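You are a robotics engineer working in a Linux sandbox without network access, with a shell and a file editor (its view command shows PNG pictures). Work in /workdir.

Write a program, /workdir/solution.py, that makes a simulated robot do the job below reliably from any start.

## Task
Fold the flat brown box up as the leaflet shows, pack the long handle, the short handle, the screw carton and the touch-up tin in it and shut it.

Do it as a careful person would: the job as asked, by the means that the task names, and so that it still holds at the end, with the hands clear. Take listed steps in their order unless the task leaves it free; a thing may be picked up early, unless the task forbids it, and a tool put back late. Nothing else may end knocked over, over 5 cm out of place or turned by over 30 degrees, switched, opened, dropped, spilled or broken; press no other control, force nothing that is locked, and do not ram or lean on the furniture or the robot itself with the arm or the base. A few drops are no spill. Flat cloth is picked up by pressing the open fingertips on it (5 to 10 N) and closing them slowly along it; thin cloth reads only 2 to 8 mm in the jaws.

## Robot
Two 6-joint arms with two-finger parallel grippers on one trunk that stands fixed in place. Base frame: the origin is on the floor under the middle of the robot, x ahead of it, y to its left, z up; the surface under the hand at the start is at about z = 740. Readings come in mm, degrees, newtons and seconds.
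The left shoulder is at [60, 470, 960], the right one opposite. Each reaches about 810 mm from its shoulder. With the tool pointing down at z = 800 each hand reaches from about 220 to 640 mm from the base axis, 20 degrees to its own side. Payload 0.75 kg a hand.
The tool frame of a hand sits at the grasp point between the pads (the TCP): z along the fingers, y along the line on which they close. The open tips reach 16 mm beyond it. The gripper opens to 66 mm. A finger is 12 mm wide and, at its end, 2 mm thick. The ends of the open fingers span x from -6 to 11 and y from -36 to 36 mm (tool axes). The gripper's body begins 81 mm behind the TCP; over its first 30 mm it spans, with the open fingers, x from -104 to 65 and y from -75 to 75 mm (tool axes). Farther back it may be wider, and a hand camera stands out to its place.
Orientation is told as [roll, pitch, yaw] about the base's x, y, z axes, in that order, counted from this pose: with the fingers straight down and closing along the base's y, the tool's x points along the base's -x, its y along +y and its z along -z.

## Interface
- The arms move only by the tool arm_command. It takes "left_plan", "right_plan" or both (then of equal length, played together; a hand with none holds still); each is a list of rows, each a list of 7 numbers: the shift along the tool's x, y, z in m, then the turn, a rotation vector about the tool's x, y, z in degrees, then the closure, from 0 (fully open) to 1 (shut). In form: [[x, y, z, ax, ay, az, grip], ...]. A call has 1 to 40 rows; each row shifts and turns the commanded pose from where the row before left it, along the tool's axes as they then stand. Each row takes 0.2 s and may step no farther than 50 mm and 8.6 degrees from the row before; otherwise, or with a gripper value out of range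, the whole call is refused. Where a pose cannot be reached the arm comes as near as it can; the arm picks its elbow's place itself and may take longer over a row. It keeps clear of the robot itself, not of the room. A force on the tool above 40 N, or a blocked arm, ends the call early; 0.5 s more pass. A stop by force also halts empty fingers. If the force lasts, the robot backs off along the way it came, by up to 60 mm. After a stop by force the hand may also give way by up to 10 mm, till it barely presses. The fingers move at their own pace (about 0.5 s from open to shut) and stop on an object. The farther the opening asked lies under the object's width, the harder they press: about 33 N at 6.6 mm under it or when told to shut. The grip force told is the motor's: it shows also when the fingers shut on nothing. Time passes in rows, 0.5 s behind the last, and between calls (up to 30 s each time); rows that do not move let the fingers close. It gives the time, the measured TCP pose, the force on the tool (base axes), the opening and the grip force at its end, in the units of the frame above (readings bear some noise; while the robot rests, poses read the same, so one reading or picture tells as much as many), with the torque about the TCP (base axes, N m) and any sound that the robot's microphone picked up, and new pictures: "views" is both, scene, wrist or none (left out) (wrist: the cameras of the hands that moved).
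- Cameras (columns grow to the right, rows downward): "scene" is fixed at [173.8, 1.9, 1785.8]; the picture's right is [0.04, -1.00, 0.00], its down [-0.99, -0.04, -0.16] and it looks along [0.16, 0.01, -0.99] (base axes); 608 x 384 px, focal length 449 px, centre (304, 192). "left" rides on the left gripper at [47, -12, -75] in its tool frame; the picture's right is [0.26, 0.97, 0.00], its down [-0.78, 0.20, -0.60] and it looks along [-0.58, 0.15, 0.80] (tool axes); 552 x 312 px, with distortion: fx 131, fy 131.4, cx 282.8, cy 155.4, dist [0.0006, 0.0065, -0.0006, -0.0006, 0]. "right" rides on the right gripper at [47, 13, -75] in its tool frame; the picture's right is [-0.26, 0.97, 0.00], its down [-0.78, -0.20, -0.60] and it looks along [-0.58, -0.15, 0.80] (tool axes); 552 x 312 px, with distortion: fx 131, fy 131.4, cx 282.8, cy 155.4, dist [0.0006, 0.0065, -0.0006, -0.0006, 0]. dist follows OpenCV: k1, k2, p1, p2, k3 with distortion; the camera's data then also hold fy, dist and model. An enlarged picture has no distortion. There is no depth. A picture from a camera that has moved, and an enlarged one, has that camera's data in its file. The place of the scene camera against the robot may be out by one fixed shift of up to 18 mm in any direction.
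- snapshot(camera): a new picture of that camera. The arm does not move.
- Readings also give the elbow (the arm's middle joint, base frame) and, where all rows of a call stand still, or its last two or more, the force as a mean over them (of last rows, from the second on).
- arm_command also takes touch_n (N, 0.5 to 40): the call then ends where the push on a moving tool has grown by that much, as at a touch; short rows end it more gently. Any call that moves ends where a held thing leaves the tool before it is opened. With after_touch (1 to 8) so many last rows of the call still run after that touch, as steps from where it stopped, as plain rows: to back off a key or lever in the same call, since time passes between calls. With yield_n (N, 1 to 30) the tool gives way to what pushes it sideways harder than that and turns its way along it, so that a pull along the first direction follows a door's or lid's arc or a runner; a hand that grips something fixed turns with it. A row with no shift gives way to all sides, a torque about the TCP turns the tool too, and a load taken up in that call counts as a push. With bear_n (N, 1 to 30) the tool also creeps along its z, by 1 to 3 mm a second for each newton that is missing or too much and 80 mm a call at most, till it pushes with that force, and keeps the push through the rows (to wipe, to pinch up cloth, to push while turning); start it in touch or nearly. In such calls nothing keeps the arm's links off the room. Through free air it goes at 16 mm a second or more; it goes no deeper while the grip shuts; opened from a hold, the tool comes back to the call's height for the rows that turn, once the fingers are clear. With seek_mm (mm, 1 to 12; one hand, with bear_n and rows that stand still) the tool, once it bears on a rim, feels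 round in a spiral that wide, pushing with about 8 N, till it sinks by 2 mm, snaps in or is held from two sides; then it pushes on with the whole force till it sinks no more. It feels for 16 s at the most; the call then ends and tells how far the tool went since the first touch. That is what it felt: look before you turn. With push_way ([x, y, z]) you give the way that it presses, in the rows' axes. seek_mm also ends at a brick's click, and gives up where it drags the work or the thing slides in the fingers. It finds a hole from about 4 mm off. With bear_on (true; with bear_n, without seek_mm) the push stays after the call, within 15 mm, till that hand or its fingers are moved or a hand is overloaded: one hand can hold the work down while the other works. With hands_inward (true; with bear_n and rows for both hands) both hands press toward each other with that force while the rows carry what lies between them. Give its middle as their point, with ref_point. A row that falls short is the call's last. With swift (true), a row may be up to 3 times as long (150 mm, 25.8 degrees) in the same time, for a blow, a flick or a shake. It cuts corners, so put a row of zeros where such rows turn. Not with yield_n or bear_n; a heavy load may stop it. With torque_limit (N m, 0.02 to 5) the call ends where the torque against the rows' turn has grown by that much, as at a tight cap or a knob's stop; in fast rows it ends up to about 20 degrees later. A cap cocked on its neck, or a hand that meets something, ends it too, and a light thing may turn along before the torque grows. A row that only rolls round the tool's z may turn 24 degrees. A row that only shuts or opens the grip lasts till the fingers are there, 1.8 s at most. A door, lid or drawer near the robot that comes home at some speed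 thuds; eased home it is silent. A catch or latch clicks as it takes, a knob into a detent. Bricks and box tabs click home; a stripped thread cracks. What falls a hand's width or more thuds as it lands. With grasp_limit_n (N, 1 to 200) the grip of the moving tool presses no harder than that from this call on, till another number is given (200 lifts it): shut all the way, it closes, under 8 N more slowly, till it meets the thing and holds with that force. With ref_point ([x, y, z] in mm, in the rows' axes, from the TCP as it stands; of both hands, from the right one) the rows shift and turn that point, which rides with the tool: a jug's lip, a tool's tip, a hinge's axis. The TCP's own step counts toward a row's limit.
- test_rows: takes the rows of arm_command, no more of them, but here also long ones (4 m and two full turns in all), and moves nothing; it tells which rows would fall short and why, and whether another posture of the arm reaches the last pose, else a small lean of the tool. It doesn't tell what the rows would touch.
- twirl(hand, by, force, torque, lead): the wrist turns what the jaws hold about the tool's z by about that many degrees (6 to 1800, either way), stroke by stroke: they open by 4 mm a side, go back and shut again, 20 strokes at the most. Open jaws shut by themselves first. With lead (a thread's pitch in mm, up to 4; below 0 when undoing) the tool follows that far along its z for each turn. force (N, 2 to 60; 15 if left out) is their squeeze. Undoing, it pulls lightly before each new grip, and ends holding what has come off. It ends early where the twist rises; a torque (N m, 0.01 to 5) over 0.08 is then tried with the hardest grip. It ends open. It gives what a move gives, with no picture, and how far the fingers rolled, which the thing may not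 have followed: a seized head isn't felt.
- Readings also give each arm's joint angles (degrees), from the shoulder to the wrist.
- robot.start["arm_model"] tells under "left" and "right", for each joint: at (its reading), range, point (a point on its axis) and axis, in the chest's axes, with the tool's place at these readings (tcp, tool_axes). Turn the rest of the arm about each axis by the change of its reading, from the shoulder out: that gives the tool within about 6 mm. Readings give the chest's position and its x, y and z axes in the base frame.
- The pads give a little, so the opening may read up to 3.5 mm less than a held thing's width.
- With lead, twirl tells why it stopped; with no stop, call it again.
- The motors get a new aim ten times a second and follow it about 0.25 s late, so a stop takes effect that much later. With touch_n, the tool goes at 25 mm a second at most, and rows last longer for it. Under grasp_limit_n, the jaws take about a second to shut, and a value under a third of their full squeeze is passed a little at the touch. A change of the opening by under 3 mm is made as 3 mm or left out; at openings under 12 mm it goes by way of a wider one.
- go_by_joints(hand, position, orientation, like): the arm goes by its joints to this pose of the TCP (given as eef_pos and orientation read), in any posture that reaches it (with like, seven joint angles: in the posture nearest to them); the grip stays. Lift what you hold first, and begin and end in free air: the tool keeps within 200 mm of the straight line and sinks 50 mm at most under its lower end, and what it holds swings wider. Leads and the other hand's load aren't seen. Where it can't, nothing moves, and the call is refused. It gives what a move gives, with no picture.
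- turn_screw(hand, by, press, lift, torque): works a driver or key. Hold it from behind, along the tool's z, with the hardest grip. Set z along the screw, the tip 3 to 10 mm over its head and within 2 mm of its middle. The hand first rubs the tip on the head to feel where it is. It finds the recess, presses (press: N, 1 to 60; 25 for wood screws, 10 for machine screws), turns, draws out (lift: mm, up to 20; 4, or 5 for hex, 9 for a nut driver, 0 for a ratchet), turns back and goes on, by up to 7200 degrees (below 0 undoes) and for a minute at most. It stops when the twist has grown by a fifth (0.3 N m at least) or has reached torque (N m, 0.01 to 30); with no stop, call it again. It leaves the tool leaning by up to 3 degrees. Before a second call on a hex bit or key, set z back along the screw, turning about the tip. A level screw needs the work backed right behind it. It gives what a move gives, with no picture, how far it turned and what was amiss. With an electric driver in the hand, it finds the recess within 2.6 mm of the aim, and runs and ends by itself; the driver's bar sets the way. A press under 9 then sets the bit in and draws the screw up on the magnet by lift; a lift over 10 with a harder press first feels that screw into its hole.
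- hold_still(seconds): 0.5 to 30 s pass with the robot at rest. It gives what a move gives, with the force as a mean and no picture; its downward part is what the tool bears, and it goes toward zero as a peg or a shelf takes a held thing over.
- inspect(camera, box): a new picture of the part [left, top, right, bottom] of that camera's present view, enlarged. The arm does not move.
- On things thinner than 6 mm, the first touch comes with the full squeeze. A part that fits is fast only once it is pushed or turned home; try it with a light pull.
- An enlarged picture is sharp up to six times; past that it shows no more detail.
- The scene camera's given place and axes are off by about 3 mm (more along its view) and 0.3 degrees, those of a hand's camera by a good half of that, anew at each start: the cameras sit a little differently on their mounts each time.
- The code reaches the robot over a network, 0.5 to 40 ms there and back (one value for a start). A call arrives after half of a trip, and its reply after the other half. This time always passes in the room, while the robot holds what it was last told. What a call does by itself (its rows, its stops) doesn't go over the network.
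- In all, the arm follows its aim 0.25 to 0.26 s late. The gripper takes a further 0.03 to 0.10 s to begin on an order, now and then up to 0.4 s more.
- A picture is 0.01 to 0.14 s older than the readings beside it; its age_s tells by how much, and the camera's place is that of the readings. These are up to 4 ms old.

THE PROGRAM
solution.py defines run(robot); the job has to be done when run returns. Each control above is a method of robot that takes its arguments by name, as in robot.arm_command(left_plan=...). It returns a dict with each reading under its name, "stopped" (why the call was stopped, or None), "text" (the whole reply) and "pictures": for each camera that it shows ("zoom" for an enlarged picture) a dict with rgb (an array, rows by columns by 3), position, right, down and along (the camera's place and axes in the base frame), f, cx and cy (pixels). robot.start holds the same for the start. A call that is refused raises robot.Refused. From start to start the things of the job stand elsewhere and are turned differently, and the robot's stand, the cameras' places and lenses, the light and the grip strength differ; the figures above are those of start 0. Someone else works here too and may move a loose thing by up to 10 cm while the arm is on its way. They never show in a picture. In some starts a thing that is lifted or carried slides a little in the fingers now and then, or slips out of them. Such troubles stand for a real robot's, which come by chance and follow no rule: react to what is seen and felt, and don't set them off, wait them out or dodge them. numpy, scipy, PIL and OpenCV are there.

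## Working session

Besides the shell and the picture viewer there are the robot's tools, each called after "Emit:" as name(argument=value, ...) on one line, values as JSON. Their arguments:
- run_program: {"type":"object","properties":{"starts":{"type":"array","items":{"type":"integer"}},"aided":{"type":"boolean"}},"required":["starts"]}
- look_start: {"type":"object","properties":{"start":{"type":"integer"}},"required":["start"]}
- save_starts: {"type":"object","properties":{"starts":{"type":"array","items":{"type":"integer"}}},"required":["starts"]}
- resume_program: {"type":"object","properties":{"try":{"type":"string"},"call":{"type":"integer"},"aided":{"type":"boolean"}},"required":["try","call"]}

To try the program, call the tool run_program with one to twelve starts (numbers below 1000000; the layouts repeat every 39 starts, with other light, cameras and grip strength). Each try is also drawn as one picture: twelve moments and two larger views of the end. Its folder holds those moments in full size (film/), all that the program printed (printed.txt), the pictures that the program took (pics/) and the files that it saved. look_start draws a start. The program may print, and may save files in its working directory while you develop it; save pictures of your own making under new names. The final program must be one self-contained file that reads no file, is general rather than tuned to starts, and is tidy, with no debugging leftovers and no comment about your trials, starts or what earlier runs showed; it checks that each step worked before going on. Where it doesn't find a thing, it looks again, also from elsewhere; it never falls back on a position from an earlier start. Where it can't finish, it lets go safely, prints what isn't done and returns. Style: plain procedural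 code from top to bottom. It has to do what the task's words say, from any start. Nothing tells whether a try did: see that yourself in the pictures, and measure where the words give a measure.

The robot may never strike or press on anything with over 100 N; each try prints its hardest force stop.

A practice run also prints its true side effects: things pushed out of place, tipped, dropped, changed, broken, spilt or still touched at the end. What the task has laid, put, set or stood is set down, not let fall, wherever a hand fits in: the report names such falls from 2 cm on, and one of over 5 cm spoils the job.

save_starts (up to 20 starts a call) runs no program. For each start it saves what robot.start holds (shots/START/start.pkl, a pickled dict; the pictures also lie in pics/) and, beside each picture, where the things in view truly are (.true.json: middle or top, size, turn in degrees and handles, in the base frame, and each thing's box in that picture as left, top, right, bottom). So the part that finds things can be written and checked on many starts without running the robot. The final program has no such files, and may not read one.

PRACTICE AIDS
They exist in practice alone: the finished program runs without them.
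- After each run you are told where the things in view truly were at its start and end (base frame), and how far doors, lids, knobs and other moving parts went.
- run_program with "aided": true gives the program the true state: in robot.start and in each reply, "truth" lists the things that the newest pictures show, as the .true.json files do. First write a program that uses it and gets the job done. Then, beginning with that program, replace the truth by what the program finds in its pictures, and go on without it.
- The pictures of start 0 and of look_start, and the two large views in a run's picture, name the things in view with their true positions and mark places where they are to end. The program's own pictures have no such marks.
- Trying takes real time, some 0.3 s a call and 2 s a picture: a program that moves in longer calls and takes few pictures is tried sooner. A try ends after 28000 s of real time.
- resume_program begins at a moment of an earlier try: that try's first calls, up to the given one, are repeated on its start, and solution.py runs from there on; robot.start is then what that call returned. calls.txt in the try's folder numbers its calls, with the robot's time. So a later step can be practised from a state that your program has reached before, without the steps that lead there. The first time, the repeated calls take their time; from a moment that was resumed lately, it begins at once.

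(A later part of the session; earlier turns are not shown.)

```bash
cd /workdir && cat src/e_fold.py
```

```text
# ---------------------------------------------------------------- placing the box

def work_place(y, nearest, farthest):
    """Where the box should lie at this y: as far out as the leaflet allows, and turned only if that makes room."""
    foot = GRID[state['leaflet']][::7]
    options = []
    for yaw in range(-9, 10):
        u, v, _ = relative((0, y, yaw), foot).T
        half = np.interp(v, [-200, -150, 150, 160, 300, 360], [105, 158, 158, 146, 146, 90])
        x = min(farthest, (u - half)[(v > -200) & (v < 360)].min(initial=1e3) / cos_sin(yaw)[0])
        options.append((min(x, nearest) - 1.5 * abs(yaw), (max(x, nearest - 18), y, yaw)))
    return np.array(max(options)[1], float)


def off_place(place):
    """Whether the box lies too far from this place to be worked on."""
    return (abs(box['place'] - place) > [7, 18, 2.5]).any()


def fingertip(hand, place, spot, push):
    """A waypoint for the shut fingertips at a spot on the box, leaning toward the shoulder as far as needed."""
    point = placed(place, spot)
    bearing = np.degrees(np.arctan2(*(point - shoulder(hand))[1::-1]))
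    lean = np.degrees(np.arcsin(np.clip((np.linalg.norm((point - shoulder(hand))[:2]) - 560) / 216, .15, .75)))
    rotation = rot(z=bearing) @ rot(y=-lean) @ DOWN
    return waypoint(point - [0, 0, TABLE], rotation, 0, 0, push, place=(0, 0, 0))


def slide_blank(goal):
    """Press the flat box down with a fingertip of each hand and slide it to the goal."""
    start, spots = box['place'], {}
    for hand, v in (('left', 240), ('right', -115)):
        u = min(range(-80, 81, 10), key=lambda u: abs(placed(start, [u, v, 0])[0] - 370) + abs(u) / 4)
        spots[hand] = np.array([u, v, 3.0])

    def both(place, rise=0, press=0, drag=0):
        ways = {}
        for hand, spot in spots.items():
            travel = placed(goal, spot) - placed(start, spot)
            push = drag * travel / max(np.linalg.norm(travel), 10) - [0, 0, press]
            ways[hand] = fingertip(hand, place, spot + [0, 0, rise], push)
        return ways

    def follow(points, **options):
        go([point['left'] for point in points], [point['right'] for point in points], **options)

    follow([both(start, 80), both(start, 30), both(start, 8)], step=20, turn=8)
    follow([both(start), both(start, 0, 8)], step=3)
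    follow([both(start + (goal - start) * share, 0, 8, 3) for share in np.linspace(0, 1, 6)] + [both(goal, 0, 8, 3)] * 3, step=8)
    follow([both(goal, 0, 4), both(goal), both(goal, 15), both(goal, 70)], step=15)
    box['place'] = goal


def front_wall_grip(gap, rise=0, push=(0, 0, 0)):
    return along([0, -88, 22 + rise], gap=gap, push=push)


def carry_tray(goal):
    """Take the folded tray by its front wall and slide it to the goal."""
    go(right=[front_wall_grip(44, 60), front_wall_grip(44)] + [front_wall_grip(0)] * 3, step=15)
    box['place'] = goal
    go(right=[front_wall_grip(0)] * 2 + [front_wall_grip(44)] * 2 + [front_wall_grip(44, 60)], step=12)


# ---------------------------------------------------------------- sides and wings

def crease_near_side():
    """The right hand holds the near side down while a left fingertip lifts the opposite edge of the flat box."""
    def hold(rise, push=(0, 0, 0)):
        return across('right', [-110, 30, 3 + rise], 0, 28, push=push)

    def edge(angle, away=0, rise=0, push=(0, 0, 0)):
        (c, s), length = cos_sin(angle), 250.2 + away
        return across('left', [length * c + 1.5 * s - 101.5, 30, 1.5 + length * s - 1.5 * c + rise], 5 - .45 * angle, 28,
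                      1, 66, push)

    def lift(angle, force):
        c, s = cos_sin(angle)
        return edge(angle, push=force * np.array([-c - .29 * s, 0, .29 * c - s]))

    firm = hold(0, (5, 0, -16))
    go([edge(0, 5, 70), edge(0, 5, 8)], [hold(70), hold(8)], step=15)
    go([edge(0, 5), edge(0, 5, push=(0, 0, -3)), edge(0, push=(-7, 0, -2))], [hold(0), hold(0, (0, 0, -16)), firm], step=3)
    go([lift(angle, 7) for angle in [*np.linspace(0, 51, 15)[1:], *[51] * 10]], [firm], step=10)
    shares = np.linspace(1, 0, 7)[1:]
    go([lift(25 + 25 * share, 1 + 6 * share) for share in shares] + [edge(25, 15)] * 2 + [edge(10, 15, 30), edge(10, 15, 70)],
       [hold(0, (5 * share, 0, -8 - 8 * share)) for share in shares] + [hold(0, (0, 0, -6)), hold(10), hold(50)], step=15)
    box['angles']['near side'] = 21


def tip_up(grip, hold):
    """Tip the box up by a wall and lower it again, while the other hand holds a panel down.

    grip(angle, gap, rise) and hold(rise, press) give the waypoints of the two hands.
    """
    angles = np.linspace(0, 56, 12)
    return [([grip(0, 44, 70), grip(0, 44, 35), grip(0, 44)], [hold(70), hold(8), hold(0)]),
            ([grip(0, 44), grip(0), grip(0)], [hold(0, 1)]),
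            ([grip(angle) for angle in [*angles[1:], *[56] * 8]], [hold(4 * cos_sin(angle)[1], 1) for angle in angles[1:]]),
            ([grip(angle) for angle in angles[-2::-1]] + [grip(0), grip(0, 40), grip(0, 40, 70)],
             [hold(np.interp(angle, [0, 25], [14, 3]), np.interp(angle, [20, 40], [0, 1])) for angle in angles[-2::-1]]
             + [hold(20), hold(60), hold(70)])]


def crease_sideways(s, kind):
    """The left hand holds a side or a wing down while the right tips the box up by the opposite side wall."""
    hinge, v, grip_v = {'side': (101.5, 30, 30), 'wing': (97, 225, 20)}[kind]

    def hold(rise, press=0):
        return across('left', [s * (hinge + 9), v, 3 + rise], 4 * s, 20 if kind == 'wing' else 28, push=(0, 0, -9 * press))

    def grip(angle, gap=0, rise=0):
        c, k = cos_sin(angle)
        return across('right', [s * (103 - 204.5 * c + 20 * k), grip_v, 204.5 * k + 20 * c + rise], .7 * s * angle, gap=gap)

    for gripping, holding in tip_up(grip, hold):
        go(holding, gripping, step=12)
    box['angles'][f'{END[s]} {kind}'] = 21


def fold_over(s, kind):
    """Fold a creased side or wing as far inward as it goes, while the other hand anchors the box."""
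    hinge, length, v = {'side': (101.5, 47.2, 30), 'wing': (97, 39.3, 200)}[kind]
    pusher, holder = ('right', 'left') if s < 0 else ('left', 'right')

    def pad(angle, away=0, rise=0, force=0):
        (c, k), below = cos_sin(angle), np.interp(angle, [45, 90], [8, 12])
        radius, drop = (length, below) if angle < 90 else (length - below, 0)
        point = [s * (hinge + radius * c + 1.5 * k + away), v, max(radius * k + 1.5 - 1.5 * c - drop, 5) + rise]
        c, k = cos_sin(max(angle - 90, 0))
        return across(pusher, point, -s * np.interp(angle, [90, 150], [2, -20]), 28, s, 66, (-s * force * c, 0, -force * k))

    def anchor(against=0, rise=0, press=16):
        if s < 0:
            return across(holder, [hinge + 8.5, v, 3 + rise], 0, 28, push=(-.6 * against, 0, -press))
        return across(holder, [-hinge, v, 16 + rise], 2, 28, gap=0 if press else 44, push=(.8 * against, 0, -press / 2))

    go(**{pusher: [pad(16, 9, 70), pad(16, 9, 8)], holder: [anchor(0, 70, 0), anchor(0, 8, 0)]}, step=15)
    go(**{pusher: [pad(16, 9), pad(16, 9), pad(16, 2)], holder: [anchor(0, 0, 0), anchor()]}, step=3)
    force = 8
    for start, end in ((16, 40), (40, 65), (65, 100), (100, 140), (140, 178)):
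        angles = np.linspace(start, end, 6)
        go(**{pusher: [pad(angle, force=force) for angle in angles],
              holder: [anchor(force * cos_sin(max(angle - 90, 0))[0]) for angle in angles]}, step=4)
        c, k = cos_sin(max(end - 90, 0))
        force = np.clip(force + .6 * lag_of(pusher) @ [s * c, 0, k], 3, 14)
    go(**{pusher: [pad(180, force=10)] * 12, holder: [anchor()]})
    go(**{pusher: [pad(angle) for angle in np.linspace(165, 85, 6)]}, step=8)
    go(**{pusher: [pad(85, 20), pad(85, 20, 60)], holder: [anchor(0, 0, 0), anchor(0, 70, 0)]}, step=10)
    box['angles'][f'{END[s]} {kind}'] = 84 if kind == 'side' else 96


def raise_panel(s, kind):
    """Crease a side or a wing if it is still flat, else fold it over."""
    if box['angles'][f'{END[s]} {kind}'] > 11:
        fold_over(s, kind)
    elif s < 0 and kind == 'side':
        crease_near_side()
    else:
        crease_sideways(s, kind)


def floor_hold(hand, u, v, rise, press=0):
    return along([u, v, 3 + rise], 30 * SIDE[hand], push=(0, 0, -press))


# ---------------------------------------------------------------- ears and front wall

def fold_ear(s, which):
    """Sweep an ear inward with one open finger, low down, while the other hand holds the floor."""
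    e, pusher, holder = (-1, 'right', 'left') if which == 'front' else (1, 'left', 'right')

    def pad(angle, rise=0, force=0, away=0):
        (c, k), radius = cos_sin(angle), np.interp(angle, [80, 120], [38, 42])
        behind = np.interp(angle, [0, 90, 130, 170], [2, 7, 8, 10])
        point = [s * (102 - radius * k + behind * c + away), e * (93 + radius * c + behind * k),
                 np.interp(angle, [80, 120], [8, 28]) + rise]
        return across(pusher, point, 5 * s, 24, s, 66, (-s * c * force, -e * k * force, 0))

    holding = [floor_hold(holder, -35 * s, -5 * e, *step) for step in ((70,), (8,), (3,), (0,), (0, 16))]
    go(**{pusher: [pad(0, rise, away=32) for rise in (70, 45, 0)], holder: holding[:3]}, step=15)
    go(**{holder: holding[3:]}, step=3)
    angles = [*np.linspace(0, 90, 9)[1:], *np.linspace(90, 162, 9)]
    go(**{pusher: [pad(0)] + [pad(angle, force=2.5) for angle in angles]}, step=6)
    go(**{pusher: [pad(163, force=2)] * 8 + [pad(150), pad(130), pad(110), pad(100, 45)]}, step=8)
    go(**{holder: holding[3::-1]}, step=15)
    box['angles'][f'{END[s]} {which} ear'] = 88


def pinch_back_ear(s):
    """Pinch a back ear flat against its side. That stands the side upright and keeps the ear off the back wall's way."""
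    def jaws(v, inward, outward, rise=0):
        return across('left', [s * (101.5 + (outward - inward) / 2), v, 16 + rise], -3, 24, gap=max(0, inward + outward))

    holding = [floor_hold('right', -35 * s, -5, *step) for step in ((70,), (8,), (3,), (0,), (0, 16))]
    go([jaws(118, 36, 18, 70), jaws(118, 36, 18, 50)], holding, step=12)
    sweep = [jaws(118, 36, 18), jaws(95, 36, 18), jaws(80, 34, 16), jaws(67, 26, 11), jaws(57, 15, 6)]
    go(sweep + [jaws(55, 1, -1)] * 12, step=8)
    go(sweep[:1:-1] + [jaws(85, 34, 16, 55)], step=10, rubbing=True)
    go(right=holding[3::-1], step=15)
    box['angles'].update({f'{END[s]} side': 88, f'{END[s]} back ear': 93})


def crease_front():
    """The right hand holds the front wall down while the left tips the box up by its near side."""
    def hold(rise, press=0):
        return floor_hold('right', 0, -101, rise, 14 * press)

    def grip(angle, gap=0, rise=0):
        c, k = cos_sin(angle)
        return across('left', [-104, 130 * c - 18 * k - 88, 130 * k + 18 * c + rise], -3, 38 - angle / 2, gap=gap)

    for gripping, holding in tip_up(grip, hold):
        go(gripping, holding, step=12)
    box['angles']['front wall'] = 22


def roll_front():
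    """Push the front wall up, roll the inner wall over the ears and pinch it home; then press its tabs into their slots."""
    def hold(rise, press=0, against=0):
        return across('left', [-15, 45, 3 + rise], -8, push=(0, -against, -press))

    def inner_pad(v, z, tilt, gap, push=(0, 0, 0)):
        return along([45, v, z], -tilt, 1, gap, push)

    def raising(angle, away=0, rise=0, force=0):
        c, s = cos_sin(angle)
        return inner_pad(-93.5 - 100.3 * c - 1.5 * s - away, 100.3 * s - 8.5 - 1.5 * c + rise,
                         np.interp(angle, [20, 90], [22, 12]), np.interp(angle, [55, 90], [0, 44]), (0, force, 0))

    def rolling(slope):
        """The pad on the inner wall, when that points this far below the level."""
        radius = np.interp(slope, [-90, -50, -15, 30, 70], [32, 22, 22, 36, 42])
        force = np.interp(slope, [-90, -50, -15, 30], [6, 9, 9, 7])
        (c, s), (top_c, top_s) = cos_sin(slope), cos_sin(np.interp(slope, [-90, 5], [5, 80]))
        v = -91.5 + 6.3 * top_s + radius * c + np.interp(slope, [-90, 0, 90], [-3.5, 0, 1.5])
        gap = np.interp(slope, [-90, -30], [44, 34]) if slope < 0 else max(34 * (slope < 30), v + 93)
        return inner_pad(v, 49.5 + 6.3 * top_c - radius * s + 1.5 * c, np.interp(slope, [-90, 0], [12, 0]), gap,
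                         (0, -force * min(s, 0), -force * c))

    def ridge(rise, press=0):
        return across('left', [-62, -83, 53 + rise], -10, 22, push=(0, 0, -press))

    go([hold(70), hold(8), hold(3)], [raising(20, 10, rise) for rise in (60, 10, 0)], step=15)
    go([hold(0), hold(0, 16)], [raising(20, 8), raising(20, 3)], step=3)
    go([hold(0, 16, 2)], [raising(angle, force=4) for angle in np.linspace(20, 90, 11)], step=6)
    for start, end in ((-90, -40), (-40, -15), (-15, 15), (15, 55), (55, 90)):
        go([hold(0, 18, 6 * (end < 0))], [rolling(slope) for slope in np.linspace(start, end, 6)], step=5, rubbing=True)
    pinch = stay('right', 0)
    go([hold(0, 18)], [pinch] * 5, rubbing=True)
    if gap_of('right') > 11:
        go([hold(0, 22)], [(*pinch[:3], np.array([0, 0, 10.0]))] * 5, rubbing=True)
    go([hold(0, 10), hold(0), hold(70), ridge(20), ridge(5)], [pinch], step=15, rubbing=True)
    state['clicks'] = 0
    go([ridge(0), ridge(0, 10), ridge(0, 10)], [pinch], step=3, rubbing=True, grasp_limit_n=12)
    for press in (16, 22, 28):
        if not state['clicks']:
            go([ridge(0, press)] * 4, [(*pinch[:3], np.array([0, 0, -8.0]))], rubbing=True)
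    go([ridge(0), ridge(30), ridge(70)], [pinch], rubbing=True)
    go(right=[stay('right', 50), stay('right', 50), stay('right', 50, rise=70)], grasp_limit_n=200)
    box['angles'].update({'front wall': 90, 'wall top': 80, 'inner wall': 100})


def seat_front():
    """Press the front wall's ridge down, so that the tabs sit deep in their slots."""
    def ridge(rise, press=0):
        return across('right', [0, -89, 52 + rise], 0, 4, push=(0, 0, -press))

    go(right=[ridge(50), ridge(6)], turn=8)
    go(right=[ridge(0, press) for press in (0, 12, 18, 24) for _ in range(5)], step=3)
    go(right=[ridge(0), ridge(60)], step=15)


# ---------------------------------------------------------------- flap and lid

def fold_flap():
    """The right hand tips the box so that the flap comes off the table; the left takes it and bends it up."""
    def wall(tip, gap=0, rise=0):
        c, k = cos_sin(tip)
        return along([0, 5 * c - 20 * k - 93, 5 * k + 20 * c + rise], -tip, gap=gap)

    def flap(tip, angle, gap=0, away=0, push=(0, 0, 0)):
        (c, k), (flap_c, flap_k) = cos_sin(.92 * tip), cos_sin(angle)
        return along([0, 404.7 * c - 93 + (11 + away) * flap_c, 404.7 * k + 1.5 + (11 + away) * flap_k], 90 - angle,
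                     gap=gap, push=push)

    go([along([0, 330, 184], 30, gap=66)], [wall(0, 44, 70), wall(0, 44), wall(0), wall(0)], step=15)
    go([along([0, 400, 184], 45, gap=66), flap(16, 30, 66, 60)], [wall(8), wall(16)], step=20)
    go([flap(16, 30, 66)] * 2 + [flap(16, 30)] * 3, step=10)
    tips = np.linspace(16, 0, 7)[1:]
    go([flap(tip, 75 - tip * 45 / 16) for tip in tips], [wall(tip) for tip in tips], step=10)
    go([flap(0, angle, push=(0, 0, -3)) for angle in (90, 110, 130, 130, 130, 130, 130)])
    go([flap(0, 105), flap(0, 80), flap(0, 78, 30), flap(0, 78, 30), flap(0, 78, 30, 60)],
       [wall(0), wall(0), wall(0), wall(0, 44), wall(0, 44, 70)], step=12)
    box['angles']['flap'] = 67


def on_lid(back, lid, distance, height):
    """The point (u = 0) at this distance from the lid's hinge and height over its inner face's plane."""
    (back_c, back_s), (c, s) = cos_sin(back), cos_sin(back + lid)
    return np.array([0, 91.5 + 48 * back_c + distance * c - height * s, 1.5 + 48 * back_s + distance * s + height * c])


def crease_lid():
    """Lift the lid by a wing, so that it stays high enough for a finger to get under it."""
    def wing(angle, gap=0, away=0):
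        return across('left', on_lid(.85 * angle, .15 * angle, 95, 18 + away) + [-95, 0, 0], 5, 25 - .7 * angle, gap=gap)

    go([wing(0, 40, 70), wing(0, 40), wing(0, 40)], [front_wall_grip(44, 60), front_wall_grip(44), front_wall_grip(0)], step=15)
    go([wing(0)] * 9, [front_wall_grip(0, push=(0, 0, -6))], grasp_limit_n=15)
    go([wing(angle) for angle in [*np.linspace(0, 78, 14)[1:], *[78] * 12]], step=12)
    go([wing(65), wing(50), wing(38), wing(32, 30), wing(32, 30), wing(32, 30, 60)], step=12, grasp_limit_n=200)
    go(right=[front_wall_grip(0), front_wall_grip(44), front_wall_grip(44), front_wall_grip(44, 60)], step=15)
    box['angles']['back wall'] = 22


def raise_lid():
    """Get a finger behind the lid, push the back wall upright and bend the lid over until it hangs above the tray."""
    def behind(back, lid, distance, away=0):
        point = on_lid(back, lid, distance, -1.5 - away)
        return along([0, point[1], max(point[2], 50)], np.interp(back + lid, [30, 90, 150], [72, 42, 50]))

    back, lid = box['angles']['back wall'], box['angles']['lid']
    go([along([0, 360, 220], 30, gap=0), behind(back, lid, 225, 35), behind(back, lid, 148, 25)],
       [front_wall_grip(44, 60), front_wall_grip(44), front_wall_grip(0)], step=20)
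    go([behind(back + (90 - back) * share, lid + 10 * share, np.interp(share, [.4, 1], [148, 95]))
        for share in np.linspace(0, 1, 11)], [front_wall_grip(0, push=(0, 0, -6))], step=10)
    go(right=[front_wall_grip(40), front_wall_grip(40), front_wall_grip(40, 40), along([0, -130, 70], -25, gap=40),
              along([0, -104, 12], -35), along([0, -97, 12], -35)], step=15)
    go([behind(90, angle, 85) for angle in np.linspace(min(lid + 12, 60), 60, 9)], step=8)
    if lag_of('left')[2] > 15:
        raise Trouble('the lid does not go down')


def tuck_flap():
    """With one right finger on the lid and the other pushing the flap in, shut the lid; the left backs the box."""
    def jaws(ajar, inward, gap, tilt, against=0, press=0, rise=0):
        return along(on_lid(90, 90 - ajar, 172.2 - inward, -1.5) + [0, 0, rise], tilt, 1, gap, (0, against, -press))

    def backing(away, z=38, against=0):
        return along([0, 94 + away, z], 25, push=(0, -against, 0))

    go(right=[along([0, -125, 20], -30), along([0, -125, 150], -10, gap=66), jaws(32, 28, 66, -4, rise=22),
              jaws(32, 28, 66, -4, rise=3), jaws(23, 28, 66, -4)], step=12)
    go([along([0, 45, 125], 45), backing(14, 90), backing(14), backing(2), backing(0)], step=12)
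    go(right=[jaws(18, 28, 66, -4)], step=5)
    force = 7
    go([backing(0, against=force)], [jaws(18, 46, 44, -4, force)] * 2, step=3, rubbing=True)
    force = np.clip(force - lag_of('right')[1], 2, 14)
    go([backing(0, against=force)], [jaws(18, 46, 44, -4, force)] * 3 + [jaws(8, 46, 44, -14, force, 2)] * 4,
       step=3, rubbing=True)
    go([backing(0, against=1)], [jaws(7, 46, 66, -6, 0, 3)] * 2, step=3, rubbing=True)
    go([backing(0, against=3)], [jaws(0, 46, 66, 0, 0, press) for press in (3, 10, 16) for _ in range(3)], step=5, rubbing=True)
    go([backing(6)], [jaws(0, 46, 66, 0), jaws(0, 46, 66, 0, rise=15)], step=5, rubbing=True)
    go([backing(15, 90), backing(60, 160)], [jaws(0, 46, 66, 0, rise=70)], rubbing=True)


def shut_lid():
    raise_lid()
    tuck_flap()
    box['angles'].update({'back wall': 90, 'lid': 90, 'flap': 88, 'near wing': 90, 'far wing': 90})
```

```bash
cd /workdir && cat dev/sol.sh dev/build.sh dev/harness.py dev/sum.py dev/dryall.sh; ls dev; nproc
```

```text
#!/bin/sh
# usage: sol.sh "python statements" [resume-ck]
R=None; [ -n "$2" ] && R="'/workdir/$2'"
sh /workdir/dev/build.sh
cat > /workdir/solution.py <<EOT
import sys; sys.path.insert(0,'/workdir/dev')
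from harness import *
def run(robot):
    m,P=setup(robot,resume=$R)
    def job():
        $1
    guarded(m,job)
EOT
cd /workdir; cat src/a_base.py src/b_arms.py src/c_see.py src/d_parts.py src/e_fold.py src/f_run.py > dev/main.py; python3 -m py_compile dev/main.py
"dev wrapper round main.py: logs, truth comparison, checkpoints"
import sys,pickle,time,copy,traceback,importlib.util,types
import numpy as np
np.set_printoptions(suppress=True,linewidth=200,precision=1)
def load_main(path='/workdir/dev/main.py'):
    m=types.ModuleType('main'); exec(compile(open(path).read(),path,'exec'),m.__dict__); return m
NM={'left side':'near side','right side':'far side','front wall':'front wall','wall top':'wall top','inner wall':'inner wall','back wall':'back wall','lid':'lid','lid flap':'flap','left front ear':'near front ear','right front ear':'far front ear','left back ear':'near back ear','right back ear':'far back ear','left lid wing':'near wing','right lid wing':'far wing'}
SH={'near side':'nS','far side':'fS','front wall':'F','wall top':'T','inner wall':'I','back wall':'B','lid':'L','flap':'P','near front ear':'nfe','far front ear':'ffe','near back ear':'nbe','far back ear':'fbe','near wing':'nW','far wing':'fW'}
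PIV={'near side':(-101.5,0),'far side':(101.5,0),'front wall':(0,-91.5),'back wall':(0,91.5),'wall top':(0,-139.5),'inner wall':(0,-145.8),'lid':(0,139.5),'flap':(0,311.7),'near front ear':(-125.35,-88.5),'far front ear':(125.35,-88.5),'near back ear':(-125.35,88.5),'far back ear':(125.35,88.5),'near wing':(-97,225.6),'far wing':(97,225.6)}
def f(v,n=0): return '['+' '.join(f'{x:.{n}f}' for x in v)+']'
def truth_box(m,T):
    ang=dict.fromkeys(m.PANELS,0.); ang.update({NM[k[15:]]:t['now'] for k,t in T.items() if k[15:] in NM})
    fr={None:(np.eye(3),np.zeros(3))}
    for n,(par,h,ax,_) in m.PANELS.items():
        R=m.rot(*np.multiply(ax,ang[n])); Rp,tp=fr[par]; fr[n]=Rp@R,Rp@(h-R@h)+tp
    A=[];B=[]
    for k,t in T.items():
        if k=='flat brown box': A.append([0,0]);B.append(t['centre'][:2])
        n=NM.get(k[15:])
        if n: R,p=fr[m.PANELS[n][0]]; A.append((R@[*PIV[n],1.5]+p)[:2]);B.append(t['pivot'][:2])
    if len(A)<3: return None,ang
    A=np.array(A,float);B=np.array(B);a=A-A.mean(0);b=B-B.mean(0)
    yaw=np.degrees(np.arctan2((a[:,0]*b[:,1]-a[:,1]*b[:,0]).sum(),(a*b).sum()))
    return np.r_[B.mean(0)-m.rot(z=yaw)[:2,:2]@A.mean(0),yaw],ang
class Proxy:
    def __init__(s,robot,m,start=None,n=0):
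        s.r=robot;s.m=m;s.start=start or robot.start;s.Refused=robot.Refused;s.n=n;s.T={};s.fresh={};s.shown={};s.take(robot.start)
    def take(s,r):
        for t in r.get('truth') or []: s.T[t['name']]=t; s.fresh[t['name']]=t
    def __getattr__(s,name):
        def call(**kw):
            if name=='arm_command' and s.__dict__.get('film'): kw.setdefault('views',s.film)
            s.n+=1; r=getattr(s.r,name)(**kw); s.take(r); m=s.m
            if name=='inspect': s.pic=r['pictures']['zoom']
            if 'left_eef_pos' in r:
                fn=[x.name for x in traceback.extract_stack() if x.filename.endswith('main.py')]
                fn=[x for x in fn if x not in('go','follow')][-1:]; old=m.state.get('reply'); m.state['reply']=r; t=''
                for h in ('left','right'):
                    if 'joints' in m.arms.get(h,{}) :
                        p=m.true_pose(h,m.read_joints(h))[0]
                        t+=f" {h[0].upper() if h+'_plan' in kw else h[0]}{f(m.relative(m.box['place'],p))}e{f(m.lag_of(h))}F{f(r[h+'_ft_force'])}g{r[h+'_finger_gap']:.0f}"
                m.state['reply']=old
                ch=' '.join(f"{SH[NM[k[15:]]]}={v['now']:.0f}" for k,v in s.T.items() if k[15:] in NM and abs(v['now']-s.shown.get(k,0))>1.5 and not s.shown.update({k:v['now']}))
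                ex=[l[:150] for l in r['text'].split('\n') if l.startswith(('stopped','heard')) or 'out of reach' in l]
                print(('#! ' if any('heard' not in l for l in ex) else '')+str(s.n),*fn,t,ch,*ex)
            return r
        return call
def setup(robot,resume=None,use_truth=False,out=True):
    m=load_main(); 
    if out: sys.stdout=open('out.txt','w',buffering=1)
    if resume:
        d=pickle.load(open(resume,'rb')); P=Proxy(robot,m,d['start'],d['n']); P.T={**d['T'],**P.T}
        for k in('state','arms','box','parts'): getattr(m,k).update(d[k])
        m.state.update(robot=P,reply=d['state']['reply'])
    else: P=Proxy(robot,m)
    m.P=P; P.data=[]; P.shots=[]
    def save():
        pickle.dump(dict(start=P.start,n=P.n,T=P.T,state={k:v for k,v in m.state.items() if k!='robot'},arms=m.arms,box={k:v for k,v in m.box.items() if k!='views'},parts=m.parts),open(f'ck{P.n}.pkl','wb'))
    m.save=save
    map_of=m.map_of
    def map2(pic,R,eye): P.shots.append((pic,R,eye)); return map_of(pic,R,eye)
    m.map_of=map2
    def record(kind,before,**kw):
        P.data.append(dict(kind=kind,n=P.n,shots=P.shots,T=dict(P.T),before=before,after=copy.deepcopy({k:v for k,v in m.box.items() if k!='views'}),parts=copy.deepcopy(m.parts),**kw)); P.shots=[]
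    def wrap(name,after,ck=False):
        fn=getattr(m,name)
        def w(*a,**k):
            P.fresh={}; P.shots=[]; before=copy.deepcopy({k:v for k,v in m.box.items() if k!='views'}); t=time.process_time(); r=None
            try: r=fn(*a,**k); return r
            finally:
                record(name,before,args=a); print(f'# {P.n} {name} {time.process_time()-t:.0f}s',after(a,r))
                if ck: save()
        w.__name__=name; setattr(m,name,w)
    def box_line(a,r):
        tp,ta=truth_box(m,P.fresh); b=m.box; s=f(b['place'],1)
        if tp is not None:
            d=b['place']-tp; s+=' err'+f(d,1)
            if use_truth and 'bias' in m.state: b['place']=tp+m.state['bias']
            else: m.state['bias']=d
        _,ta=truth_box(m,P.T)
        s+=' '+' '.join(f"{SH[k]}{ta[k]:.0f}/{b['angles'][k]:.0f}" for k in SH if k in a or abs(ta[k]-b['angles'][k])>6 or abs(ta[k]-P.shown.get('#'+k,0))>3)
        P.shown.update({'#'+k:v for k,v in ta.items()})
        if use_truth and P.T: b['angles']=ta
        return s+f" sure {getattr(m,'sure',0):.2f}"
    fit_box=m.fit_box
    def fb(*a,**k):
        r=fit_box(*a,**k); m.sure=r[2]; return r
    m.fit_box=fb
    def part_err(n):
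        p=m.parts.get(n); t=P.T.get(n)
        if p is None: return n[:5]+' None'
        if t is None: return n[:5]+f(p)
        per=360 if 'handle' in n else 180
        return n[:5]+f(p[:2])+'err'+f([*(p[:2]-t['centre'][:2]),0 if 'tin' in n else (p[2]-t['yaw']+per/2)%per-per/2])
    def cal_line(a,r):
        m.state.pop('bias',None)
        return f"{r} {box_line((),r)} "+' '.join(f(m.arms[h]['offsets'],1) for h in m.arms)+' scene'+f(m.state['scene'][1]-P.start['pictures']['scene']['position'])
    wrap('look_at_box',box_line,True); wrap('find_blank',box_line); wrap('calibrate',cal_line,True)
    wrap('survey',lambda a,r:' '.join(part_err(n) for n in m.parts),True); wrap('look_at_part',lambda a,r:part_err(a[0]))
    m.print=lambda *a:print('#!',*a)
    m.finish=lambda:pickle.dump(P.data,open('data.pkl','wb'))
    return m,P
def guarded(m,fn):
    try: fn()
    except Exception: print('#! '+traceback.format_exc().replace('\n','\n#! ')[-900:])
    finally: m.finish()
"compact summary of runs: python3 dev/sum.py 062 [start]"
import sys,glob,re
for d in sorted(glob.glob(f'/workdir/runs/{sys.argv[1]}_start{sys.argv[2] if len(sys.argv)>2 else "*"}'),key=lambda d:int(d.split('start')[1])):
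    print('==',d.split('/')[-1]); last=''; out=[]
    KEY={'crease_near_side':'nS','fold_over':'nS fS nW fW','tip_up':'','crease_sideways':'nS fS nW fW','fold_ear':'nfe ffe nbe fbe','pinch_back_ear':'nS fS nbe fbe','crease_front':'F','roll_front':'F T I','fold_flap':'P','seat_front':'T','crease_lid':'B L','tuck_flap':'B L P nW fW','raise_lid':'B L P'}
    prev={}
    for l in open(d+'/out.txt'):
        l=l.rstrip()
        if l.startswith('#!'):
            l=re.sub(r' \(the readings.*|; the commanded.*','',l); out.append('\n  '+l[:230]+'\n ')
        elif l.startswith('#'):
            w=l.split()
            if w[2]=='look_at_box':
                a={k:(t,e) for k,t,e in re.findall(r'(\w+?)(-?\d+)/(-?\d+)',l)}
                keys=KEY.get(last,'').split()
                s=' '.join(f'{k}{t}/{e}' for k,(t,e) in a.items() if k in keys and prev.get(k)!=t); prev.update({k:t for k,(t,e) in a.items() if k in keys})
                p=re.search(r'\[(\S+) (\S+) (\S+)\]',l); sure=float(w[-1])
                pl=f'@{float(p[1]):.0f},{float(p[2]):.0f},{float(p[3]):.0f}' if last in('slide_blank','carry_tray','roll_front','tuck_flap','seat_front') or last=='fold_over' else ''
                out.append(f'{w[1]}:{last[:10]} {s}{pl}'+(f' sure{sure}' if sure<.88 else '')+';'); last=''
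            elif w[2]=='calibrate': out.append(f'{w[1]}:cal {w[4]} '+(re.search(r'err\[.*?\]',l) or [''])[0]+';')
            elif w[2]=='find_blank': out.append('blank'+' '.join(w[4:7])+' '+w[-1]+';')
            else:
                t=' '.join(w[4:]); t=re.sub(r'\[\d+ -?\d+\]err','',t) if w[2]!='survey' or any('survey' in o for o in out) else t
                out.append(f'{w[1]}:{w[2][-6:] if w[2]=="survey" else ""} {t};')
        else:
            w=l.split()
            if len(w)>1 and w[1] not in('stand_back','swing','let_go'): last=w[1]
    print(' ',' '.join(out))
cd /workdir; (python3 dev/dry2.py $(seq 0 19) > /tmp/d1.txt 2>&1 &  python3 dev/dry2.py $(seq 20 38) > /tmp/d2.txt 2>&1; wait); cat /tmp/d1.txt /tmp/d2.txt | sed 's/The box is folded, packed and shut./OK/; s/Not done.*//' > /tmp/d.txt; grep -c OK /tmp/d.txt; grep -v '^[^|]*| OK' /tmp/d.txt | cut -c1-330
__pycache__
build.sh
cal1.py
cal2.py
calre.py
dry.py
dry2.py
dryall.sh
e1.py
e2.py
fr.py
fr2.py
fr3.py
harness.py
kin.py
kp.py
last.sh
leaf.py
lib0.py
main.py
model0.py
mont.py
rect.py
sol.sh
steps.py
sum.py
tips.py
tl.py
top.py
x_doubleV.py
2
```

```bash
cd /workdir && grep -h "roll_front" -A0 runs/062_start18/out.txt | cut -c1-220; echo; grep -h "roll_front" runs/062_start13/out.txt | cut -c1-200; echo; grep -h "roll_front" runs/062_start26/out.txt | cut -c1-200; cat dev/leaf.py | head -40; cat dev/calre.py
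```

```text
193 roll_front  L[-18 50 23]e[-0 6 -0]F[-1 1 4]g0 R[48 -205 39]e[0 -1 -0]F[2 2 3]g0 
194 roll_front  L[-18 50 20]e[-1 6 -1]F[-1 3 26]g0 R[47 -199 39]e[-1 -2 -1]F[-7 -6 3]g0 
195 roll_front  L[-17 51 20]e[0 6 -1]F[-5 9 26]g0 R[47 -116 106]e[-1 4 3]F[-8 -9 2]g44 F=86 T=8 I=7 nfe=89 ffe=89 fS=80
196 roll_front  L[-17 50 20]e[0 5 -0]F[-5 14 28]g0 R[42 -84 83]e[-6 8 -1]F[-7 -8 6]g35 F=92 T=43 I=13 nfe=104 ffe=98
197 roll_front  L[-17 50 20]e[0 5 -0]F[-4 13 28]g0 R[42 -79 68]e[-6 4 -7]F[-8 -8 4]g35 F=88 T=72 I=16 nfe=95 ffe=95 fS=86
198 roll_front  L[-17 49 20]e[0 5 -0]F[-7 6 28]g0 R[43 -75 54]e[-5 -2 -6]F[-10 -11 9]g38 F=91 T=83 I=28 nS=89 fS=89
#! 199 roll_front  L[-17 49 20]e[0 5 -0]F[-0 2 6]g0 R[47 -79 32]e[-1 -2 -3]F[-4 -6 2]g31 T=98 I=47 nfe=92 ffe=92 stopped in row 10 (right hand): the held thing left the tool; the commanded pose is now the measured one
200 roll_front  L[-17 49 20]e[1 5 -0]F[-9 16 30]g0 R[47 -79 32]e[-1 -2 -3]F[-12 -13 6]g31 
201 roll_front  L[-17 49 20]e[1 4 -0]F[-7 13 33]g0 R[48 -84 29]e[-0 4 4]F[12 14 -2]g22 F=89 I=62 nfe=90 ffe=90
202 roll_front  L[-17 48 20]e[1 4 -1]F[-8 13 32]g0 R[48 -85 29]e[-0 4 4]F[10 12 -2]g22 T=96
#! 203 roll_front  L[-14 47 22]e[3 3 1]F[2 -2 -1]g0 R[48 -85 31]e[0 3 7]F[0 -1 1]g22  stopped in row 3 (left hand): the force on the tool passed its limit at 46 N (the readings are from after the stop); the commanded pos
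#! roll_front: stopped in row 3 (left hand): the force on the tool passed its limit at 46 N (the readings are from after the stop); the commanded pose is now the measured one

226 roll_front  L[-17 45 21]e[1 0 -2]F[-1 2 3]g0 R[48 -203 37]e[-0 1 -2]F[1 0 2]g0 
227 roll_front  L[-16 44 20]e[2 -1 -1]F[3 -1 28]g0 R[48 -198 37]e[-0 -1 -3]F[-9 -8 4]g0 
228 roll_front  L[-15 44 20]e[2 -0 -0]F[-0 4 26]g0 R[46 -113 104]e[-2 7 1]F[-10 -10 1]g44 F=87 T=8 I=7 nfe=89 ffe=89
229 roll_front  L[-15 44 20]e[2 -1 -0]F[-2 11 27]g0 R[42 -81 80]e[-6 10 -3]F[-8 -11 5]g35 F=92 T=49 I=13 nfe=104 ffe=101
230 roll_front  L[-15 44 20]e[2 -1 -1]F[-1 9 26]g0 R[42 -76 69]e[-6 7 -6]F[-11 -12 9]g34 T=53 I=37 nfe=100 ffe=99
231 roll_front  L[-15 44 20]e[2 -0 -1]F[-2 0 28]g0 R[47 -71 59]e[-1 3 -1]F[-12 -14 13]g39 T=41 I=69 nfe=97 ffe=96
232 roll_front  L[-15 44 20]e[2 -0 -1]F[-2 0 28]g0 R[43 -76 25]e[-5 1 -10]F[11 14 1]g32 F=89 T=48 I=102 nfe=89 fS=86 ffe=89
233 roll_front  L[-15 44 20]e[2 -0 -1]F[-1 1 27]g0 R[43 -80 23]e[-5 8 -2]F[9 12 -7]g24 nS=87 T=49 I=112
234 roll_front  L[-15 44 20]e[2 -0 -1]F[-0 -0 27]g0 R[44 -84 23]e[-4 4 -1]F[10 13 -2]g14 F=90 T=52 I=120 fS=87
235 roll_front  L[-15 45 20]e[3 0 -1]F[2 -1 36]g0 R[47 -86 24]e[-1 3 -1]F[-2 -2 -13]g9 T=58
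236 roll_front  L[-66 -82 70]e[-1 3 -6]F[-4 7 3]g0 R[47 -86 24]e[-1 3 -1]F[-9 -7 6]g9 T=60
237 roll_front  L[-65 -84 68]e[-0 1 -2]F[-0 0 21]g0 R[48 -87 23]e[0 2 -1]F[-4 -3 4]g9 
238 roll_front  L[-65 -83 66]e[0 1 -5]F[-2 3 23]g0 R[49 -86 21]e[1 2 -4]F[-8 -8 13]g9 nS=89 T=81 I=100 heard: click, click
239 roll_front  L[-64 -86 138]e[1 -1 -2]F[0 1 -5]g0 R[50 -87 22]e[2 2 -3]F[3 2 -4]g9 
240 roll_front  l[-63 -86 140]e[2 -1 -1]F[-0 -0 -4]g0 R[50 -86 94]e[2 2 -0]F[2 4 -4]g49 

209 roll_front  L[-17 45 22]e[1 1 -2]F[-0 2 4]g0 R[49 -205 41]e[1 -1 1]F[3 0 4]g0 
210 roll_front  L[-17 44 20]e[1 -0 -1]F[-3 3 32]g0 R[47 -199 39]e[-1 -2 -0]F[-9 -6 2]g0 
211 roll_front  L[-16 45 20]e[1 0 -1]F[-6 9 29]g0 R[45 -117 106]e[-3 3 3]F[-10 -11 0]g44 F=85 T=8 I=7 ffe=88 nfe=89
212 roll_front  L[-16 44 20]e[1 -0 -1]F[-3 13 31]g0 R[41 -84 82]e[-7 7 -1]F[-9 -10 6]g35 F=92 T=45 I=13 ffe=98 fS=81 nfe=103
213 roll_front  L[-16 44 20]e[1 -1 -1]F[-3 12 30]g0 R[41 -78 68]e[-7 5 -7]F[-11 -10 7]g35 T=57 I=34 fS=84 nfe=97
214 roll_front  L[-16 44 19]e[1 -0 -1]F[-1 1 32]g0 R[46 -73 55]e[-2 1 -5]F[-14 -17 10]g38 T=53 I=63 ffe=95 nfe=95
215 roll_front  L[-16 44 20]e[1 -0 -1]F[-2 0 32]g0 R[47 -77 36]e[-1 0 1]F[6 6 5]g32 I=92 ffe=92 fS=86 nfe=92
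216 roll_front  L[-16 44 20]e[2 -0 -1]F[-1 1 30]g0 R[47 -84 31]e[-1 5 6]F[14 16 -2]g20 F=89 I=109 ffe=90 nS=87 nfe=90
217 roll_front  L[-16 44 20]e[2 -0 -1]F[-1 0 30]g0 R[48 -88 30]e[-0 1 5]F[6 8 -2]g10 T=56 I=120
218 roll_front  L[-65 -82 73]e[0 3 -3]F[-2 2 2]g0 R[49 -88 31]e[1 1 7]F[-3 -4 -2]g9 T=59 fS=88
219 roll_front  L[-64 -84 69]e[1 1 -1]F[-2 6 17]g0 R[49 -89 32]e[1 -0 8]F[-6 -7 -4]g8 
220 roll_front  L[-64 -83 67]e[1 2 -4]F[1 1 19]g0 R[49 -89 29]e[1 -1 4]F[-4 -4 12]g9 T=74 I=106 nS=88
221 roll_front  L[-64 -83 66]e[1 2 -4]F[4 -4 30]g0 R[49 -89 28]e[1 -1 3]F[-4 -3 12]g9 T=81 I=100 heard: click, click
222 roll_front  L[-65 -86 136]e[0 -1 -5]F[0 2 -6]g0 R[50 -89 28]e[2 -0 4]F[-3 -5 -3]g9 
223 roll_front  l[-65 -86 137]e[0 -2 -3]F[-0 1 -5]g0 R[48 -90 95]e[0 -1 0]F[-0 -1 -5]g50 
import sys,json; sys.path.insert(0,'dev')
from kin import *
xs=np.arange(860,380,-2.);ys=np.arange(700,-500,-2.);Y,X=np.meshgrid(ys,xs);P=np.stack([X,Y,X*0+740],-1).reshape(-1,3)
for i in range(39):
    pic=pickle.load(open(f'shots/{i}/start.pkl','rb'))['pictures']['scene']; R,p=campose(pic)
    q=project(pic,(P-p)@R).reshape(X.shape+(2,)).astype(np.float32)
    im=cv2.remap(cv2.GaussianBlur(pic['rgb'],(0,0),.7),q[...,0],q[...,1],cv2.INTER_LINEAR).astype(float)
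    w=im.min(2); m=(w>.72*np.percentile(w,98)).astype(np.uint8); m=cv2.morphologyEx(m,cv2.MORPH_CLOSE,np.ones((5,5)))
    n,lab,st,_=cv2.connectedComponentsWithStats(m); k=[j for j in range(1,n) if st[j,4]>600]; m=np.isin(lab,k)
    pts=np.stack([X[m],Y[m]],1); best=max((((d:=pts@cs(a))<d.min()+8).sum(),a,d.min()) for a in np.arange(-30,30,.5))
    a=best[1]; d=pts@cs(a); e=pts[d<best[2]+12]; e0,e1=e[e[:,1].argmin()],e[e[:,1].argmax()]
    print(i,fmt(e0,0),fmt(e1,0),end=' | ' if i%4<3 else '\n')
"replay calibration from a run's pics: python3 dev/calre.py runs/062_start10 x y yaw [first 14 offset]"
import sys,glob,json,pickle; sys.path.insert(0,'/workdir/dev')
from harness import *
from PIL import Image
def loadpic(p):
    d=json.load(open(p[:-4]+'.json')); d['rgb']=np.array(Image.open(p).convert('RGB')); return d
def prepare(m,run,k=0):
    ck=pickle.load(open(sorted(glob.glob(run+'/ck*.pkl'),key=lambda s:int(s.split('ck')[-1][:-4]))[0],'rb'))
    m.arms.update(ck['arms']); m.box.update(ck['box']); st=ck['start']; m.state.update(ck['state']); m.state['reply']=st
    told={}
    for h in m.SIDE:
        p,R=m.forward(h,m.read_joints(h)); ax,eye=m.told_pose(st['pictures'][h]); told[h]=(R.T@ax,(eye-p)@R)
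        m.arms[h].update(offsets=np.zeros(6),camera=m.arms[h]['mount'])
    shots={}
    for h in m.SIDE:
        fs=[f for f in sorted(glob.glob(run+f'/pics/*_{h}.png')) if '/000_' not in f][7*k:7*k+7]; shots[h]=[]
        for fn in fs:
            pic=loadpic(fn); ax,eye=m.told_pose(pic); R=ax@told[h][0].T; shots[h].append((h,m.inverse(h,eye-R@told[h][1],R),pic))
    m.photograph_blank=lambda h,*a:shots[h]; m.go=lambda *a,**k:None; m.calibrate_scene=lambda:None
    return shots
if __name__=='__main__':
    m=load_main(); prepare(m,sys.argv[1],int(sys.argv[5]) if len(sys.argv)>5 else 0); m.box['place']=np.array(sys.argv[2:5],float)
    lc=m.locate_camera; out=[]
    def lc2(*a,**k):
        r=lc(*a,**k); out.append('-' if r is None else f'{np.linalg.norm(r[1]-a[2]):.0f}'); return r
    m.locate_camera=lc2
    print(m.calibrate(),m.box['place'],[m.arms[h]['offsets'] for h in m.SIDE])
    for i in range(0,len(out),14): print(*out[i:i+14])
```

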